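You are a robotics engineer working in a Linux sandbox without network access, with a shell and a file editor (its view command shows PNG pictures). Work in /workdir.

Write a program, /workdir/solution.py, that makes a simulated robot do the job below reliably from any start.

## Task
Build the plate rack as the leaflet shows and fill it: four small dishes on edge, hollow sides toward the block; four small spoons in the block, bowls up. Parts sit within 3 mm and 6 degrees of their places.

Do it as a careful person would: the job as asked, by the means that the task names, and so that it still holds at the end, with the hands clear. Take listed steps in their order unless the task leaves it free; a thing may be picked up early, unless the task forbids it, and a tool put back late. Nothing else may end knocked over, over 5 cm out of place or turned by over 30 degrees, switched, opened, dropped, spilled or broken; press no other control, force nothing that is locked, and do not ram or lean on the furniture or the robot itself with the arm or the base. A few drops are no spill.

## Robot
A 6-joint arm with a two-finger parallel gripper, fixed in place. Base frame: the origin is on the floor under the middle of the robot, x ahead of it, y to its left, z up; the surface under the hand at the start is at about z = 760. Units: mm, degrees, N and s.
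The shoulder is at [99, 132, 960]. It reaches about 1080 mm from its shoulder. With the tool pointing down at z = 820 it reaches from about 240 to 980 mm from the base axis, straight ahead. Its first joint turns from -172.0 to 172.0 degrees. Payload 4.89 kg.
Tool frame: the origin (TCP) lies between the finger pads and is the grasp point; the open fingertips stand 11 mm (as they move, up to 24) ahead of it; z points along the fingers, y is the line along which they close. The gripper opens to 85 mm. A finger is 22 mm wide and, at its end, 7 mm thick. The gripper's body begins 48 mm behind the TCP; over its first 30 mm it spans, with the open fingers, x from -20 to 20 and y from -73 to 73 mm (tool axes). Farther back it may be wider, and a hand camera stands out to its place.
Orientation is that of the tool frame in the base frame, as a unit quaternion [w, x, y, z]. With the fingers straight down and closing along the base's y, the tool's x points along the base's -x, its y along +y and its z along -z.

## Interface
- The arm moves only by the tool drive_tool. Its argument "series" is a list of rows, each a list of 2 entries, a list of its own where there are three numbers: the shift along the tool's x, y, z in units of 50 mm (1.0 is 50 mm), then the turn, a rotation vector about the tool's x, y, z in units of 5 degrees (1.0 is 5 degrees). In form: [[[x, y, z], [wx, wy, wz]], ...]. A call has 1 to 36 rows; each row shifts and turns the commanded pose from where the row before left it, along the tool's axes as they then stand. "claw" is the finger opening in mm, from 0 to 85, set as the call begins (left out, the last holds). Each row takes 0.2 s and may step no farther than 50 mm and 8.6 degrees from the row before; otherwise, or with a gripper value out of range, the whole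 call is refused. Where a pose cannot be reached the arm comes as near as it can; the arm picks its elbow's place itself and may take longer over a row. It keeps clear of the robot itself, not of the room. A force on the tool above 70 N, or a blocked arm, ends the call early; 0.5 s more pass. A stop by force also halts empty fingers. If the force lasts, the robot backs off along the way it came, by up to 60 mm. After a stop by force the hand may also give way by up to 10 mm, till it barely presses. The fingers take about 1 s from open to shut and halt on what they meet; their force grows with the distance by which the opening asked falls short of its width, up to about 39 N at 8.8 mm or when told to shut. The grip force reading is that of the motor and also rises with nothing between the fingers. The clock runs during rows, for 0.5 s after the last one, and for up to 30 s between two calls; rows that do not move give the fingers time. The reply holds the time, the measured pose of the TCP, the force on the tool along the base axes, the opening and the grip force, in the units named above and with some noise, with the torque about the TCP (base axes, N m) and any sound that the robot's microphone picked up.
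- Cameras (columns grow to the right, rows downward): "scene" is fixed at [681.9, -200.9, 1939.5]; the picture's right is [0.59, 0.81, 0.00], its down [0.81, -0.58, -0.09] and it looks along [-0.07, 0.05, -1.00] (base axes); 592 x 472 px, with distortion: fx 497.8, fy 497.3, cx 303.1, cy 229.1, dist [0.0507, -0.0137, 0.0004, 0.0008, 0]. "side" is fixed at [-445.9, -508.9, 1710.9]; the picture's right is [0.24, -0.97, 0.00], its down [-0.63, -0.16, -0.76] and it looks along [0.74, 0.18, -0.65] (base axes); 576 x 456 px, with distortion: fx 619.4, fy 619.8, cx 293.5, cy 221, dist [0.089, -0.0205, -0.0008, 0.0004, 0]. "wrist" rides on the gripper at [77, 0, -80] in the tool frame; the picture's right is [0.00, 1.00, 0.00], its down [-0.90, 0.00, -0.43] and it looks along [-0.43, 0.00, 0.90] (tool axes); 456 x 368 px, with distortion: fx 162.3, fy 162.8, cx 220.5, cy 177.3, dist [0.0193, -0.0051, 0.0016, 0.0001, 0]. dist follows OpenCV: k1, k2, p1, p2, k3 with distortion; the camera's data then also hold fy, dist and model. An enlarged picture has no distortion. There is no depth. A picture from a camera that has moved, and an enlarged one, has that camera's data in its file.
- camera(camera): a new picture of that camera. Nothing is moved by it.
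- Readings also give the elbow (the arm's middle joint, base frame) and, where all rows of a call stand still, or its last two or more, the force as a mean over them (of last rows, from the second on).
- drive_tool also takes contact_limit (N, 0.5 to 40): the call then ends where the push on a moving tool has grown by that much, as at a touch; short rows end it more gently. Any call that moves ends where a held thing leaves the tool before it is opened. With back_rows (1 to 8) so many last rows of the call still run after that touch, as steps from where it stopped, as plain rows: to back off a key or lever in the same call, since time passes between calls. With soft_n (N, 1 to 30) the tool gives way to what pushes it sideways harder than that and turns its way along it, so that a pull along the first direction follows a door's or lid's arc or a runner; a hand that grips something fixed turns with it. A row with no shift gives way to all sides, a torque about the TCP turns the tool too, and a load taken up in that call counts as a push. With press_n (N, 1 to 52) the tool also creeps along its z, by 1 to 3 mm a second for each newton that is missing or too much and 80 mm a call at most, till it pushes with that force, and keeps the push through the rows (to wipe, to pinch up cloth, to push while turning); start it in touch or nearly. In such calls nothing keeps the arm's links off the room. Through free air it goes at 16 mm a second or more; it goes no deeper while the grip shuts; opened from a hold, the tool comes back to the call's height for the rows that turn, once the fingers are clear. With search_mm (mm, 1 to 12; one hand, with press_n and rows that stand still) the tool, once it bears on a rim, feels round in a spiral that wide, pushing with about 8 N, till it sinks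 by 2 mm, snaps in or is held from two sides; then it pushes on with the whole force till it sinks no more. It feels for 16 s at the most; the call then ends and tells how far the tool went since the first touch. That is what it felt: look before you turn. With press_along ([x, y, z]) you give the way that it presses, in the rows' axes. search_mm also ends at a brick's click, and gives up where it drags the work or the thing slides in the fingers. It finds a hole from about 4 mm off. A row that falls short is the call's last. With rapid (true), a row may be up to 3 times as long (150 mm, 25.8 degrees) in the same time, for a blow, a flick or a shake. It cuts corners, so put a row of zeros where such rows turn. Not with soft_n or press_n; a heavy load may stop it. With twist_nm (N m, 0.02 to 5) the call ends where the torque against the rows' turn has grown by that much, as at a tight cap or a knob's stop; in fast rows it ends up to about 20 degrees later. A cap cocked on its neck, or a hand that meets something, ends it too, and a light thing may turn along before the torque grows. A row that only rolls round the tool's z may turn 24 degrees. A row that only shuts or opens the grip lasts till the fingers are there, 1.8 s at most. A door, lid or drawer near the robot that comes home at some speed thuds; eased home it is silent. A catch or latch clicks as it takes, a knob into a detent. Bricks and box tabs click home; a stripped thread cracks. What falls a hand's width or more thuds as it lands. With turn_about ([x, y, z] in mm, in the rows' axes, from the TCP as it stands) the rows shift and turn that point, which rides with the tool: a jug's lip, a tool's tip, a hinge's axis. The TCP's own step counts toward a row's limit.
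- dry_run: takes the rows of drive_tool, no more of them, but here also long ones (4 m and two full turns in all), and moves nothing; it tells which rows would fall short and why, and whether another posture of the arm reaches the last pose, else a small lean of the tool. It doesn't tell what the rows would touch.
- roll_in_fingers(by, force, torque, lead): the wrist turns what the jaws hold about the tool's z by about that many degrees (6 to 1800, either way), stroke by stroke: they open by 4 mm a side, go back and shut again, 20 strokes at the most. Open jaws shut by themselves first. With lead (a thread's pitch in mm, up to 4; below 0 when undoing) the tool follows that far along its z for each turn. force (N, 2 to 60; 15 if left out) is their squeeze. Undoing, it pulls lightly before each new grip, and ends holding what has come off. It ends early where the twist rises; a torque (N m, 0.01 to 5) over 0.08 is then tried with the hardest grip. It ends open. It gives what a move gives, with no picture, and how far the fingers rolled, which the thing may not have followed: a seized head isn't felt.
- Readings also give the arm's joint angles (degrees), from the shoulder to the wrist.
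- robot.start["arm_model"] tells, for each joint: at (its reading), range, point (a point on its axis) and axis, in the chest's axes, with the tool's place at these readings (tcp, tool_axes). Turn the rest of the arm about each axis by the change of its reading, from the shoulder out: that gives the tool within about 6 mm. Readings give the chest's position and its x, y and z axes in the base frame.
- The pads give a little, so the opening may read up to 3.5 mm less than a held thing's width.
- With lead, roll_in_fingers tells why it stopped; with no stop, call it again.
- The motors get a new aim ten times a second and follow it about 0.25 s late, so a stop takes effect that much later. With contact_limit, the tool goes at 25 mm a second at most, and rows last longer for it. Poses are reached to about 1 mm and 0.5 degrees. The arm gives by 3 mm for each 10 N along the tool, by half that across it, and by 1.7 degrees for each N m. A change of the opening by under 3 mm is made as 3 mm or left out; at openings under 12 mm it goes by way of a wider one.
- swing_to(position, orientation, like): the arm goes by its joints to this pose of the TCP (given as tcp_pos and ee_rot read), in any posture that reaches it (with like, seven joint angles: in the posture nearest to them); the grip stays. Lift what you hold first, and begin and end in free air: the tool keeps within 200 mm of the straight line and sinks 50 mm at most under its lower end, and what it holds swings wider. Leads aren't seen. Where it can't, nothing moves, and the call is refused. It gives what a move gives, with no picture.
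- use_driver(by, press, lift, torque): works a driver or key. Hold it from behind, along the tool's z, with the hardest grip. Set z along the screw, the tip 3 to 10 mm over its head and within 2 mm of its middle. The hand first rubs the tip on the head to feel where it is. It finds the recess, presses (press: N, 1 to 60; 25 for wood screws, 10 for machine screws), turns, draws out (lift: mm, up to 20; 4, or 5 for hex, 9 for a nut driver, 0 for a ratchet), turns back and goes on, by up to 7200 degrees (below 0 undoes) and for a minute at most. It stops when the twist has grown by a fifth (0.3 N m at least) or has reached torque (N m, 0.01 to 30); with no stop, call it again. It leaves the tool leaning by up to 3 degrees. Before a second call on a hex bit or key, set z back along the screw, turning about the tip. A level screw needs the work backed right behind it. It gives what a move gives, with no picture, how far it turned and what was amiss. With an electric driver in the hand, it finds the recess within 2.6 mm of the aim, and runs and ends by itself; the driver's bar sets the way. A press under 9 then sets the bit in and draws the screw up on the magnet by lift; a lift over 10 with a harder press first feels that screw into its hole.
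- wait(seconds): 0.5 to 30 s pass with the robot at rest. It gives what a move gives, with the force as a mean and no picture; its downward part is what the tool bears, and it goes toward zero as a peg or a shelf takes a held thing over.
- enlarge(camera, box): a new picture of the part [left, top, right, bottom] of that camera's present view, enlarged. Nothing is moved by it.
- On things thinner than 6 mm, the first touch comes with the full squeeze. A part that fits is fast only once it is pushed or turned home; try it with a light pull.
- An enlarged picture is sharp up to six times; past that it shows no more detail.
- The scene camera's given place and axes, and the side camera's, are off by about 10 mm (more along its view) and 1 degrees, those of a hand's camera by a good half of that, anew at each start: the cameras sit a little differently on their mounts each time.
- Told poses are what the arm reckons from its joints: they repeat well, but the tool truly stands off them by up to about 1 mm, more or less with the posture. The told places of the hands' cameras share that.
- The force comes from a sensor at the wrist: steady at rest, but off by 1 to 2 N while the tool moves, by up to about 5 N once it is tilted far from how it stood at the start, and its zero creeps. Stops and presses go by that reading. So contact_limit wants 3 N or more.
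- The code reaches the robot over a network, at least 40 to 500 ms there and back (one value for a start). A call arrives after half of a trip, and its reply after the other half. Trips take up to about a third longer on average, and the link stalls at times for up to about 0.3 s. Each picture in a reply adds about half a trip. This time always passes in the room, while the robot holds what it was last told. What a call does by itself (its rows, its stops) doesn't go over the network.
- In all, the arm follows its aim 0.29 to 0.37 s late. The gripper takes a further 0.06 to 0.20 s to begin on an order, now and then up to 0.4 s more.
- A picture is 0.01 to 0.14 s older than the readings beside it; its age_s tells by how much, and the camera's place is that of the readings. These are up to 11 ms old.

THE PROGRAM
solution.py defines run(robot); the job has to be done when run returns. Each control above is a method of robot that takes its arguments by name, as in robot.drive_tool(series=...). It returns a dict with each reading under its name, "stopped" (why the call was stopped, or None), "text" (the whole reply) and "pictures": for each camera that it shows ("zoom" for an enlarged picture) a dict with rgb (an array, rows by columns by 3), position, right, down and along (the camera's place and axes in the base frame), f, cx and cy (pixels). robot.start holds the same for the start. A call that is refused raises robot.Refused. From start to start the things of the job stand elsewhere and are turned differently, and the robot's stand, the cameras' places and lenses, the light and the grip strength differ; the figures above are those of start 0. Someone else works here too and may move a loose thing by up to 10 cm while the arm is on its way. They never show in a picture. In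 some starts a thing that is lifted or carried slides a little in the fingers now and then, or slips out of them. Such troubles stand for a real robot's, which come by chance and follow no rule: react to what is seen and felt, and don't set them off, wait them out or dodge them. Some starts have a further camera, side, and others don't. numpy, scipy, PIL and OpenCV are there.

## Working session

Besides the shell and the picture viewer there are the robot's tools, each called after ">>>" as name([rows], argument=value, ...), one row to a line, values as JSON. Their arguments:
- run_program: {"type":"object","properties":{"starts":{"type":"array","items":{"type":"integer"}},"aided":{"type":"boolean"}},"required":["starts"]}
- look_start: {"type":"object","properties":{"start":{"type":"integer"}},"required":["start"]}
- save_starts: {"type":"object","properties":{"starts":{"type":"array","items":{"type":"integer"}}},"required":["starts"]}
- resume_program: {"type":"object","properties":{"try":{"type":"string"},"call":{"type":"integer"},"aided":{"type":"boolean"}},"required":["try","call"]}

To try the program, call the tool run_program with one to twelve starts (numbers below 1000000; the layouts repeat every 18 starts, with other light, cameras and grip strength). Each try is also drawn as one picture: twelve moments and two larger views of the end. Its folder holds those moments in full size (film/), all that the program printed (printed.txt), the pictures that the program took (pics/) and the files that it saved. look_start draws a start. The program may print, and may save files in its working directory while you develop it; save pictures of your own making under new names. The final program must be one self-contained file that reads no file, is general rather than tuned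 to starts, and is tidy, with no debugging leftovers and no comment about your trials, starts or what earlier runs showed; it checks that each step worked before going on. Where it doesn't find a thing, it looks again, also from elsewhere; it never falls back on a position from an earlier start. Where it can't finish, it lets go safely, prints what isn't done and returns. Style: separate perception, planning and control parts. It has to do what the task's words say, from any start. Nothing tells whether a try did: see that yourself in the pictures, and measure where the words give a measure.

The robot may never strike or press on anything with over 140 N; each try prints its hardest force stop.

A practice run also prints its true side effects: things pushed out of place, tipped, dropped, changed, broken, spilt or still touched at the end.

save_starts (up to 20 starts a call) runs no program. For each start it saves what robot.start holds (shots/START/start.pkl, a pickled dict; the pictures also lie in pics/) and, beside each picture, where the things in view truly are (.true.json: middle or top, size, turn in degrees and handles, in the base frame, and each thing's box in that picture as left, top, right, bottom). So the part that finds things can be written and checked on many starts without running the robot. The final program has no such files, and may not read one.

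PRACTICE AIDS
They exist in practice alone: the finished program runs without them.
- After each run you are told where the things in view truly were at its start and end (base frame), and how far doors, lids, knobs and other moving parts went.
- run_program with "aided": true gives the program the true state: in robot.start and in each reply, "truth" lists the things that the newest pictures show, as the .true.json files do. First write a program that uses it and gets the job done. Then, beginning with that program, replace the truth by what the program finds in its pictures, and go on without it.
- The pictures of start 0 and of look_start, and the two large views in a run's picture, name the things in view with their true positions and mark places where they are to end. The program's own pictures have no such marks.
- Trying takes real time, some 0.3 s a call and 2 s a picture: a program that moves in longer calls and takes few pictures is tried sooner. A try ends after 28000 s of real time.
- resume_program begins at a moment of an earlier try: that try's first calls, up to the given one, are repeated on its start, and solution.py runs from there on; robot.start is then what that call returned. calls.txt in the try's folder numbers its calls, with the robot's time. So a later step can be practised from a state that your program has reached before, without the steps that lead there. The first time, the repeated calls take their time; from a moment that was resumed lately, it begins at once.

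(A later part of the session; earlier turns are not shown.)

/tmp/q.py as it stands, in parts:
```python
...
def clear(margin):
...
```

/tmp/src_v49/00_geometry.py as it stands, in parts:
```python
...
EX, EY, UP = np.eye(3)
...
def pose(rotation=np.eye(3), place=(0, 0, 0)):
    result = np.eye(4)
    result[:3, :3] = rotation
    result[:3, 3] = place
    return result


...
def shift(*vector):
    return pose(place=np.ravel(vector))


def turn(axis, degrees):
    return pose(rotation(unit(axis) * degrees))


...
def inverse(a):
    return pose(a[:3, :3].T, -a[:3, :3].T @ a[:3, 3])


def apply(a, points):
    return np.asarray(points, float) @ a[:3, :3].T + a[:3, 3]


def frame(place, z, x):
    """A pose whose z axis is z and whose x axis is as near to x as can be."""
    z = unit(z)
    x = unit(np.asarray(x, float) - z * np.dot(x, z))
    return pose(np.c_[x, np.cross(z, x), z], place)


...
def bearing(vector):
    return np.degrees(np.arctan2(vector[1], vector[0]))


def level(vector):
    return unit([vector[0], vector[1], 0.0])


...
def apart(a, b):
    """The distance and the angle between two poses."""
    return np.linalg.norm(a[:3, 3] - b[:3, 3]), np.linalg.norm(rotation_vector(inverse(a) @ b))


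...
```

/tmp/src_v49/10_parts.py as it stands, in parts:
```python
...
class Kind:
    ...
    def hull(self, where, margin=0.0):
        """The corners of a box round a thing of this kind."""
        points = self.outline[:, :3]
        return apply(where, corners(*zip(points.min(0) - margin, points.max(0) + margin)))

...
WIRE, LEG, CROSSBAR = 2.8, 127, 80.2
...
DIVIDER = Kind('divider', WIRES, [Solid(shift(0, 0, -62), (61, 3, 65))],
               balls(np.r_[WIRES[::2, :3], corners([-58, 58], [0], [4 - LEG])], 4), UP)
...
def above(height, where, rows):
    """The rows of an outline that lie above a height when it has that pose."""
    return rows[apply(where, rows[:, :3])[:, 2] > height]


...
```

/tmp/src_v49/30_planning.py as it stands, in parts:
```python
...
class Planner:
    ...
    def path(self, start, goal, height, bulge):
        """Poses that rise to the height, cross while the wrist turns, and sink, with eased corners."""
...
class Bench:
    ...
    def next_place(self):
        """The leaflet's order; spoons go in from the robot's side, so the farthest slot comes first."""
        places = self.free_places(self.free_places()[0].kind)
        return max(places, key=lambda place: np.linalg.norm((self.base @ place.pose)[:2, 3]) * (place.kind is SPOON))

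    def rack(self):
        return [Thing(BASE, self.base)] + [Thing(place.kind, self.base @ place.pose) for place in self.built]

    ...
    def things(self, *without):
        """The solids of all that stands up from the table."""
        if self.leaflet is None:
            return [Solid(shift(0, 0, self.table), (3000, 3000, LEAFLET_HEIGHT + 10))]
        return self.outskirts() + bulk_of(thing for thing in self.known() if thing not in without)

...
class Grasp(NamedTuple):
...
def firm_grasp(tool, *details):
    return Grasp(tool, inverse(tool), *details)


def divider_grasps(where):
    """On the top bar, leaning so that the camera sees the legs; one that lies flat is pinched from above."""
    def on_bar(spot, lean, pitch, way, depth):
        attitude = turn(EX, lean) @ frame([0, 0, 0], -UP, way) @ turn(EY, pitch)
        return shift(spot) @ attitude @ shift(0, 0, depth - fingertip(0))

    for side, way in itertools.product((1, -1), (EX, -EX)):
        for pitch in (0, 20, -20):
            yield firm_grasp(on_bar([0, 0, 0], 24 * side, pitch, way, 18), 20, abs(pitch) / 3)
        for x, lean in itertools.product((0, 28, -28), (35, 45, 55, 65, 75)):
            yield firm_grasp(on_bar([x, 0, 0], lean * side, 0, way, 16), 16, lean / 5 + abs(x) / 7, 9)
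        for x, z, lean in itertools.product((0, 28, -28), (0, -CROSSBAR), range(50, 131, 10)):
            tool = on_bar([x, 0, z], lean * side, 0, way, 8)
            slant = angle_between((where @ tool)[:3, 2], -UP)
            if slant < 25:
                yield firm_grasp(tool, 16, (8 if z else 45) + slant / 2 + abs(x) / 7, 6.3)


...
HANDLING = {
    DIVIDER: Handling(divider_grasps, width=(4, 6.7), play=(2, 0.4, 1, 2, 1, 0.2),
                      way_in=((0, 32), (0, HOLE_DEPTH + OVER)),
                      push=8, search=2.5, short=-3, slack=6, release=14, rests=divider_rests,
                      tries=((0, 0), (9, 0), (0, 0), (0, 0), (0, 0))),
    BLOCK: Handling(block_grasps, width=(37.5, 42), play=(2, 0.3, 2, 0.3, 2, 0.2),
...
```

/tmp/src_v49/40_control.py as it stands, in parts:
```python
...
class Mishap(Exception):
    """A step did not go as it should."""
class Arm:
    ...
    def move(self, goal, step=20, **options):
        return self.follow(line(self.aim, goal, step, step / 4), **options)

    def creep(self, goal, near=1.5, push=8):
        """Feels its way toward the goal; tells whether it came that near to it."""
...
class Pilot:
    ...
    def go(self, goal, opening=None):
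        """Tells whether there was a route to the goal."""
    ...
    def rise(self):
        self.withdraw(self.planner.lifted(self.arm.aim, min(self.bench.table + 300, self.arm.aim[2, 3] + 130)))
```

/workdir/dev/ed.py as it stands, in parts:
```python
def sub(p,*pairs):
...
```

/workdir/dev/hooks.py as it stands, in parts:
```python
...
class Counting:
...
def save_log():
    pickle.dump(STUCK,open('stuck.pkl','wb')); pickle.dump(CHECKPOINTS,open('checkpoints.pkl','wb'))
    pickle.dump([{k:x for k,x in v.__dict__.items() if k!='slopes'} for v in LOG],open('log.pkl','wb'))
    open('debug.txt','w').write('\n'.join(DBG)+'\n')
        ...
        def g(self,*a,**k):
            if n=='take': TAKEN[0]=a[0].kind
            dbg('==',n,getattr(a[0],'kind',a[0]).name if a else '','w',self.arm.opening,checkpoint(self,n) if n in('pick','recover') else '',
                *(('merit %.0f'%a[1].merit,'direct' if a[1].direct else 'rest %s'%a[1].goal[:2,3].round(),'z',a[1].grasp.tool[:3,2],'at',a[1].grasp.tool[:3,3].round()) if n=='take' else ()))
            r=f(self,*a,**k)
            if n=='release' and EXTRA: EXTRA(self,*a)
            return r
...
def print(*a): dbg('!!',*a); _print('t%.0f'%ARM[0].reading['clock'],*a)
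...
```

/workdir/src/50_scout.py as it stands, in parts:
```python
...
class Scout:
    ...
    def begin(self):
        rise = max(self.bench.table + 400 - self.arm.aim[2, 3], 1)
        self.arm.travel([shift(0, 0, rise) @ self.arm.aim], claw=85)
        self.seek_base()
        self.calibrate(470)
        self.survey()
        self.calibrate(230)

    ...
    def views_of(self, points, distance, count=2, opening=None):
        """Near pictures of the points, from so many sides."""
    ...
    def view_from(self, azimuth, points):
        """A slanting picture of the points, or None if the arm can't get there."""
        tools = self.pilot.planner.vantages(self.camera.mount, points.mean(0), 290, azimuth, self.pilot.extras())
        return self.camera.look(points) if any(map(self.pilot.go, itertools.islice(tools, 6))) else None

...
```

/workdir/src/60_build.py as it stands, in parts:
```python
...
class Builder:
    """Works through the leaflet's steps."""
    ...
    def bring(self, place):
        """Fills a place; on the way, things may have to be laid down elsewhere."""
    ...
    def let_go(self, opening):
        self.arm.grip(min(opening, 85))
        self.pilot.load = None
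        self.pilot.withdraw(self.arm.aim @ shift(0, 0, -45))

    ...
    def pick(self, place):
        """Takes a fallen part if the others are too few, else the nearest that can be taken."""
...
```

View /workdir/pics/a.png

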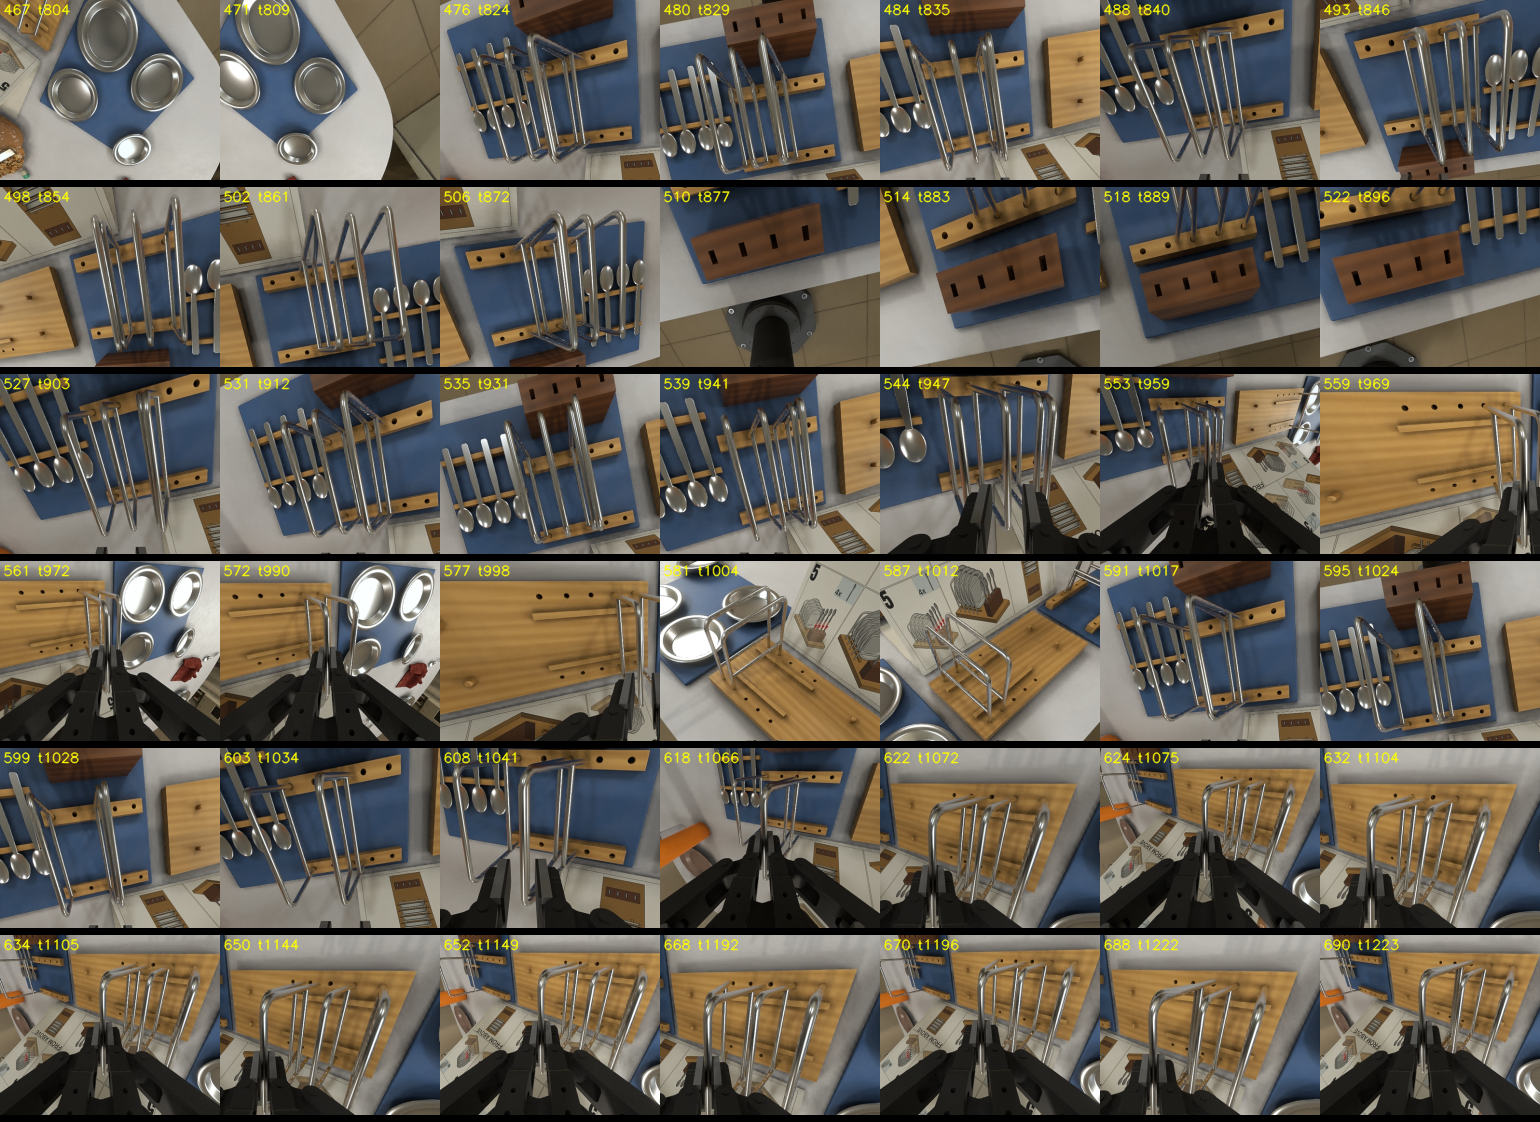

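```bash
cd /workdir; for r in runs/04[3468]_start*; do awk -v r=$r '/== take divider/{tk=$0} /!! Divider/{print r, $0; f=1} /stop .*left the tool/{st=$0} /fit inspect divider\*/{print "      ", $0}' $r/debug.txt | cut -c1-170; done | head -150
```

```text
runs/043_start56 t259 !! Divider: it does not come up.
runs/043_start57 t641 !! Divider: the arm was stopped: stopped in row 24: the held thing left the tool; the commanded pose is now the measured one.
       t774   fit inspect divider* [110, 111, 112, 113] q0.82 n316 [-1. -1.  1.] [ 1.  0. -0.] [ 472. -346.  783.] tilt 91
       t846   fit inspect divider* [120, 121, 122, 123] q0.82 n316 [-0.  0. -0.] [-0.  0.  0.] [ 472. -346.  783.] tilt 91
       t909   fit inspect divider* [128, 129, 130, 131] q0.79 n316 [-1.  0. -1.] [ 0. -0. -0.] [ 430. -218.  783.] tilt 90
runs/043_start58 t289 !! Divider: one is not in its place.
       t427   fit inspect divider* [62, 63, 64, 65] q0.53 n316 [-0.  0.  1.] [ 0.  0. -1.] [ 709. -282.  894.] tilt 21
runs/043_start60 t358 !! Divider: it has left the fingers.
       t518   fit inspect divider* [66, 67, 68, 69] q0.22 n316 [-1. -5.  0.] [-1. -0.  1.] [ 296. -498.  782.] tilt 90
runs/043_start60 t518 !! Divider: one is not where it was seen.
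runs/043_start60 t1000 !! Divider: it does not come up.
runs/043_start60 t1174 !! Divider: it does not come up.
runs/043_start63 t636 !! Divider: it does not come up.
       t798   fit inspect divider* [103, 104, 105, 106] q0.26 n316 [-1. -3. -0.] [4. 1. 5.] [ 354. -670.  763.] tilt 89
runs/044_start65 t391 !! Divider: the arm was stopped: stopped in row 20: the held thing left the tool; the commanded pose is now the measured one.
       t537   fit inspect divider* [76, 77, 78, 79] q0.73 n316 [-1. -1.  1.] [ 2. -0.  1.] [ 517. -293.  783.] tilt 91
       t585   fit inspect divider* [84, 85, 86, 87] q0.76 n316 [0. 0. 0.] [ 1. -1. -0.] [ 482. -353.  783.] tilt 91
runs/044_start65 t616 !! Divider: the arm was stopped: stopped in row 18: the held thing left the tool; the commanded pose is now the measured one.
       t760   fit inspect divider* [111, 112, 113, 114] q0.76 n316 [-1. -0.  0.] [ 1. -0. -0.] [ 510. -268.  783.] tilt 90
       t829   fit inspect divider* [121, 122, 123, 124] q0.74 n316 [ 0. -0. -0.] [-0. -0.  0.] [ 510. -268.  783.] tilt 90
       t882   fit inspect divider* [129, 130, 131, 132] q0.80 n316 [0. 0. 0.] [ 0. -0.  0.] [ 489. -207.  783.] tilt 90
       t992   fit inspect divider* [141, 142, 143, 144] q0.22 n316 [ 1. 13. -1.] [-6.  1.  2.] [ 478. -354.  780.] tilt 90
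runs/044_start65 t1029 !! Divider: it does not come up.
       t1170   fit inspect divider* [171, 172, 173, 174] q0.29 n316 [-1. -9. -5.] [ 6. -0. -1.] [ 385. -446.  780.] tilt 90
runs/044_start69 t610 !! Divider: the arm was stopped: stopped in row 13: the held thing left the tool; the commanded pose is now the measured one.
       t762   fit inspect divider* [100, 101, 102, 103] q0.71 n316 [-0. -0.  1.] [1. 0. 0.] [ 466. -506.  784.] tilt 89
runs/044_start69 t779 !! Divider: the fingers met something beside it.
       t940   fit inspect divider* [126, 127, 128, 129] q0.70 n316 [-0. -0.  0.] [1. 0. 0.] [ 467. -506.  784.] tilt 89
runs/044_start69 t958 !! Divider: the fingers met something beside it.
       t1115   fit inspect divider* [152, 153, 154, 155] q0.71 n316 [-0. -1.  0.] [ 1. -0. -0.] [ 467. -506.  784.] tilt 89
       t1186   fit inspect divider* [160, 161, 162, 163] q0.81 n316 [1. 0. 0.] [0. 0. 0.] [ 501. -242.  783.] tilt 90
runs/044_start70 t592 !! Divider: the arm was stopped: stopped in row 18: the held thing left the tool; the commanded pose is now the measured one.
       t727   fit inspect divider* [104, 105, 106, 107] q0.76 n316 [-1. -1.  1.] [0. 0. 0.] [ 506. -506.  785.] tilt 90
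       t784   fit inspect divider* [112, 113, 114, 115] q0.80 n316 [-1.  0.  0.] [ 0. -0. -0.] [ 499. -319.  783.] tilt 90
runs/044_start75 t451 !! Divider: it is not in the fingers as it should be.
       t590   fit inspect divider* [87, 88, 89, 90] q0.61 n315 [-0.  8. -2.] [-7. -0. -1.] [ 302. -476.  896.] tilt 17
runs/044_start75 t639 !! Divider: none can be taken.
       t775   fit inspect divider* [120, 121, 122, 123] q0.61 n315 [-1.  1. -1.] [-0. -1. -0.] [ 302. -476.  896.] tilt 17
       t892   fit inspect divider* [134, 135, 136, 137] q0.18 n285 [-4.  5. -6.] [-3. -4. -1.] [ 388. -468.  885.] tilt 9
runs/044_start75 t892 !! Divider: one is not where it was seen.
       t1031   fit inspect divider* [159, 160, 161, 162] q0.78 n316 [ 1. -1.  0.] [1. 0. 0.] [ 564. -212.  791.] tilt 87
runs/044_start75 t1051 !! Divider: none can be taken.
       t1190   fit inspect divider* [188, 189, 190, 191] q0.78 n316 [ 1. -0.  0.] [1. 0. 0.] [ 564. -213.  791.] tilt 87
runs/044_start75 t1210 !! Divider: none can be taken.
       t1348   fit inspect divider* [217, 218, 219, 220] q0.77 n316 [ 0. -1.  0.] [1. 0. 1.] [ 564. -213.  791.] tilt 87
       t1422   fit inspect divider* [227, 228, 229, 230] q0.79 n316 [ 0. -0.  0.] [ 0. -0. -0.] [ 564. -212.  791.] tilt 87
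       t1481   fit inspect divider* [235, 236, 237, 238] q0.82 n316 [ 0.  0. -1.] [1. 0. 0.] [ 418. -220.  783.] tilt 91
runs/046_start80 t341 !! Divider: the arm was stopped: stopped in row 23: the held thing left the tool; the commanded pose is now the measured one.
       t502   fit inspect divider* [64, 65, 66, 67] q0.74 n316 [-1. -0.  1.] [ 1.  0. -1.] [ 577. -168.  785.] tilt 96
       t588   fit inspect divider* [74, 75, 76, 77] q0.76 n316 [-0. -0. -0.] [ 0. -0.  0.] [ 577. -168.  785.] tilt 96
       t656   fit inspect divider* [82, 83, 84, 85] q0.84 n316 [-0.  0.  2.] [ 0. -1.  0.] [ 486. -148.  783.] tilt 90
runs/048_start91 t226 !! Divider: the arm was stopped: stopped in row 25: the held thing left the tool; the commanded pose is now the measured one.
       t379   fit inspect divider* [52, 53, 54, 55] q0.74 n316 [-1. -1.  0.] [ 1. -0. -0.] [ 537. -160.  791.] tilt 90
       t444   fit inspect divider* [60, 61, 62, 63] q0.83 n316 [ 0.  0. -1.] [ 1. -0. -0.] [ 407. -195.  783.] tilt 91
```

```bash
cd /workdir; rm -rf runs/040_* runs/041_* runs/042_* runs/045_* runs/047_*; python3 - <<'E'
import sys; sys.path.insert(0,'dev')
from ed import sub
sub('src/30_planning.py',('''    """On the top bar, leaning so that the camera sees the legs; one that lies flat is pinched from above."""
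''','''    """On the top bar, leaning so that the camera sees the legs; one that lies flat is pinched from above.

    A shallow grip leaves out a second bar close under the first.
    """
'''),('''            yield firm_grasp(on_bar([0, 0, 0], 24 * side, pitch, way, 18), 20, abs(pitch) / 3)
''','''            yield firm_grasp(on_bar([0, 0, 0], 24 * side, pitch, way, 18), 20, abs(pitch) / 3)
        yield firm_grasp(on_bar([0, 0, 0], 24 * side, 0, way, 6.5), 16, 8, 1.5)
'''))
E
cat > dev/e56.py <<'E'

DATA=[]
def snapshot(b,label,things):
    pts=np.concatenate([DIVIDER.hull(t.pose,20) for t in things]); n=len(LOG); TRUTH.clear()
    try: b.scout.views_of(pts,270,4,opening=20)
    except Mishap as m: print(m)
    m=len(LOG)
    axis=things[0].pose[:3,0]; front=bearing(axis*np.sign((b.pilot.kinematics.foot-things[0].pose[:3,3])@axis))
    for aside in (45,-45,20,-20): b.scout.view_from(front+aside,pts)
    tr=[t for t in TRUTH.values() if t['name']=='wire divider']
    DATA.append(dict(label=label,top=list(range(n,m)),slant=list(range(m,len(LOG))),things=[t.pose for t in things],truth=tr,base=b.bench.base,table=b.bench.table))
    print(label,[(np.round(t['centre']).tolist(),t['tilt']) for t in tr])
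def drop(b,neighbour,floor,side):
    """neighbour: pose of a standing divider; side: unit vector toward the foot"""
    d=RNG.choice([RNG.uniform(7,14),RNG.uniform(14,24),RNG.uniform(24,40)])
    axis=level(neighbour[:3,0]); foot=apply(neighbour,[0,0,-LEG]); foot[2]=floor+RNG.uniform(2,8); foot=foot+side*d+axis*RNG.gauss(0,3)
    lean=min(4,np.degrees(np.arctan((d-6.5)/115)))
    where=shift(foot)@turn(UP,RNG.gauss(0,1.5))@turn(np.cross(UP,-side),lean)@frame([0,0,0],UP,axis)@shift(0,0,LEG)
    load=b.pilot.load
    tools=sorted((where@tw@inverse(load.pose) for tw in DIVIDER.twins),key=lambda t:apart(t,b.arm.aim)[1])
    for tool in tools:
        b.pilot.load=None
        b.arm.move(shift(0,0,max(0,1060-b.arm.aim[2,3]))@b.arm.aim)
        if b.pilot.go(shift(0,0,1060-tool[2,3])@tool):
            b.arm.move(shift(0,0,20)@tool,10); b.arm.creep(tool); print('drop d %.0f'%d); b.let_go(20); b.pilot.rise(); return
    print('no drop'); raise Mishap('no drop')
def run(robot):
    global divider_grasps
    RNG.seed(str(robot.start['tcp_pos']))
    b=Builder(Counting(robot)); e=b.bench
    try:
        b.scout.begin()
        for _ in range(RNG.choice([1,2])): b.bring(e.next_place())
        snapshot(b,'base clean',e.rack()[1:])
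        h=HANDLING[DIVIDER]; HANDLING[DIVIDER]=h._replace(grasps=lambda w:[g for g in h.grasps(w) if g.slack==1.5])
        b.pick(e.next_place())
        last=e.rack()[-1].pose
        drop(b,last,e.base[2,3],e.base[:3,0]*RNG.choice([1,1,1,-1] if len(e.built)>1 else [1]))
        snapshot(b,'base',e.rack()[1:])
        b.pick(e.next_place())
        rest=sorted((t for t in e.loose if t.kind is DIVIDER),key=lambda t:apart(t.pose,e.base)[0])
        side=level(rest[0].pose[:3,1]); side=side*np.sign(side@(e.base-rest[0].pose)[:3,3])
        drop(b,rest[0].pose,e.table+22,side)
        snapshot(b,'holder',rest)
    except Mishap as m: print(m)
    finally: save_log(); pickle.dump(DATA,open('data.pkl','wb'))
E
dev/mk.sh dev/e56.py; python3 -c "
import json,glob
f=sorted(glob.glob('shots/*/pics/*.true.json')+glob.glob('shots/*/*.true.json'))[0]; d=json.load(open(f)); d=d if isinstance(d,list) else list(d.values())[0]
print([x for x in d if 'divider' in x['name']][:1])"
```

```text
Traceback (most recent call last):
  File "<string>", line 4, in <module>
    print([x for x in d if 'divider' in x['name']][:1])
                      ^
TypeError: 'float' object is not iterable
```

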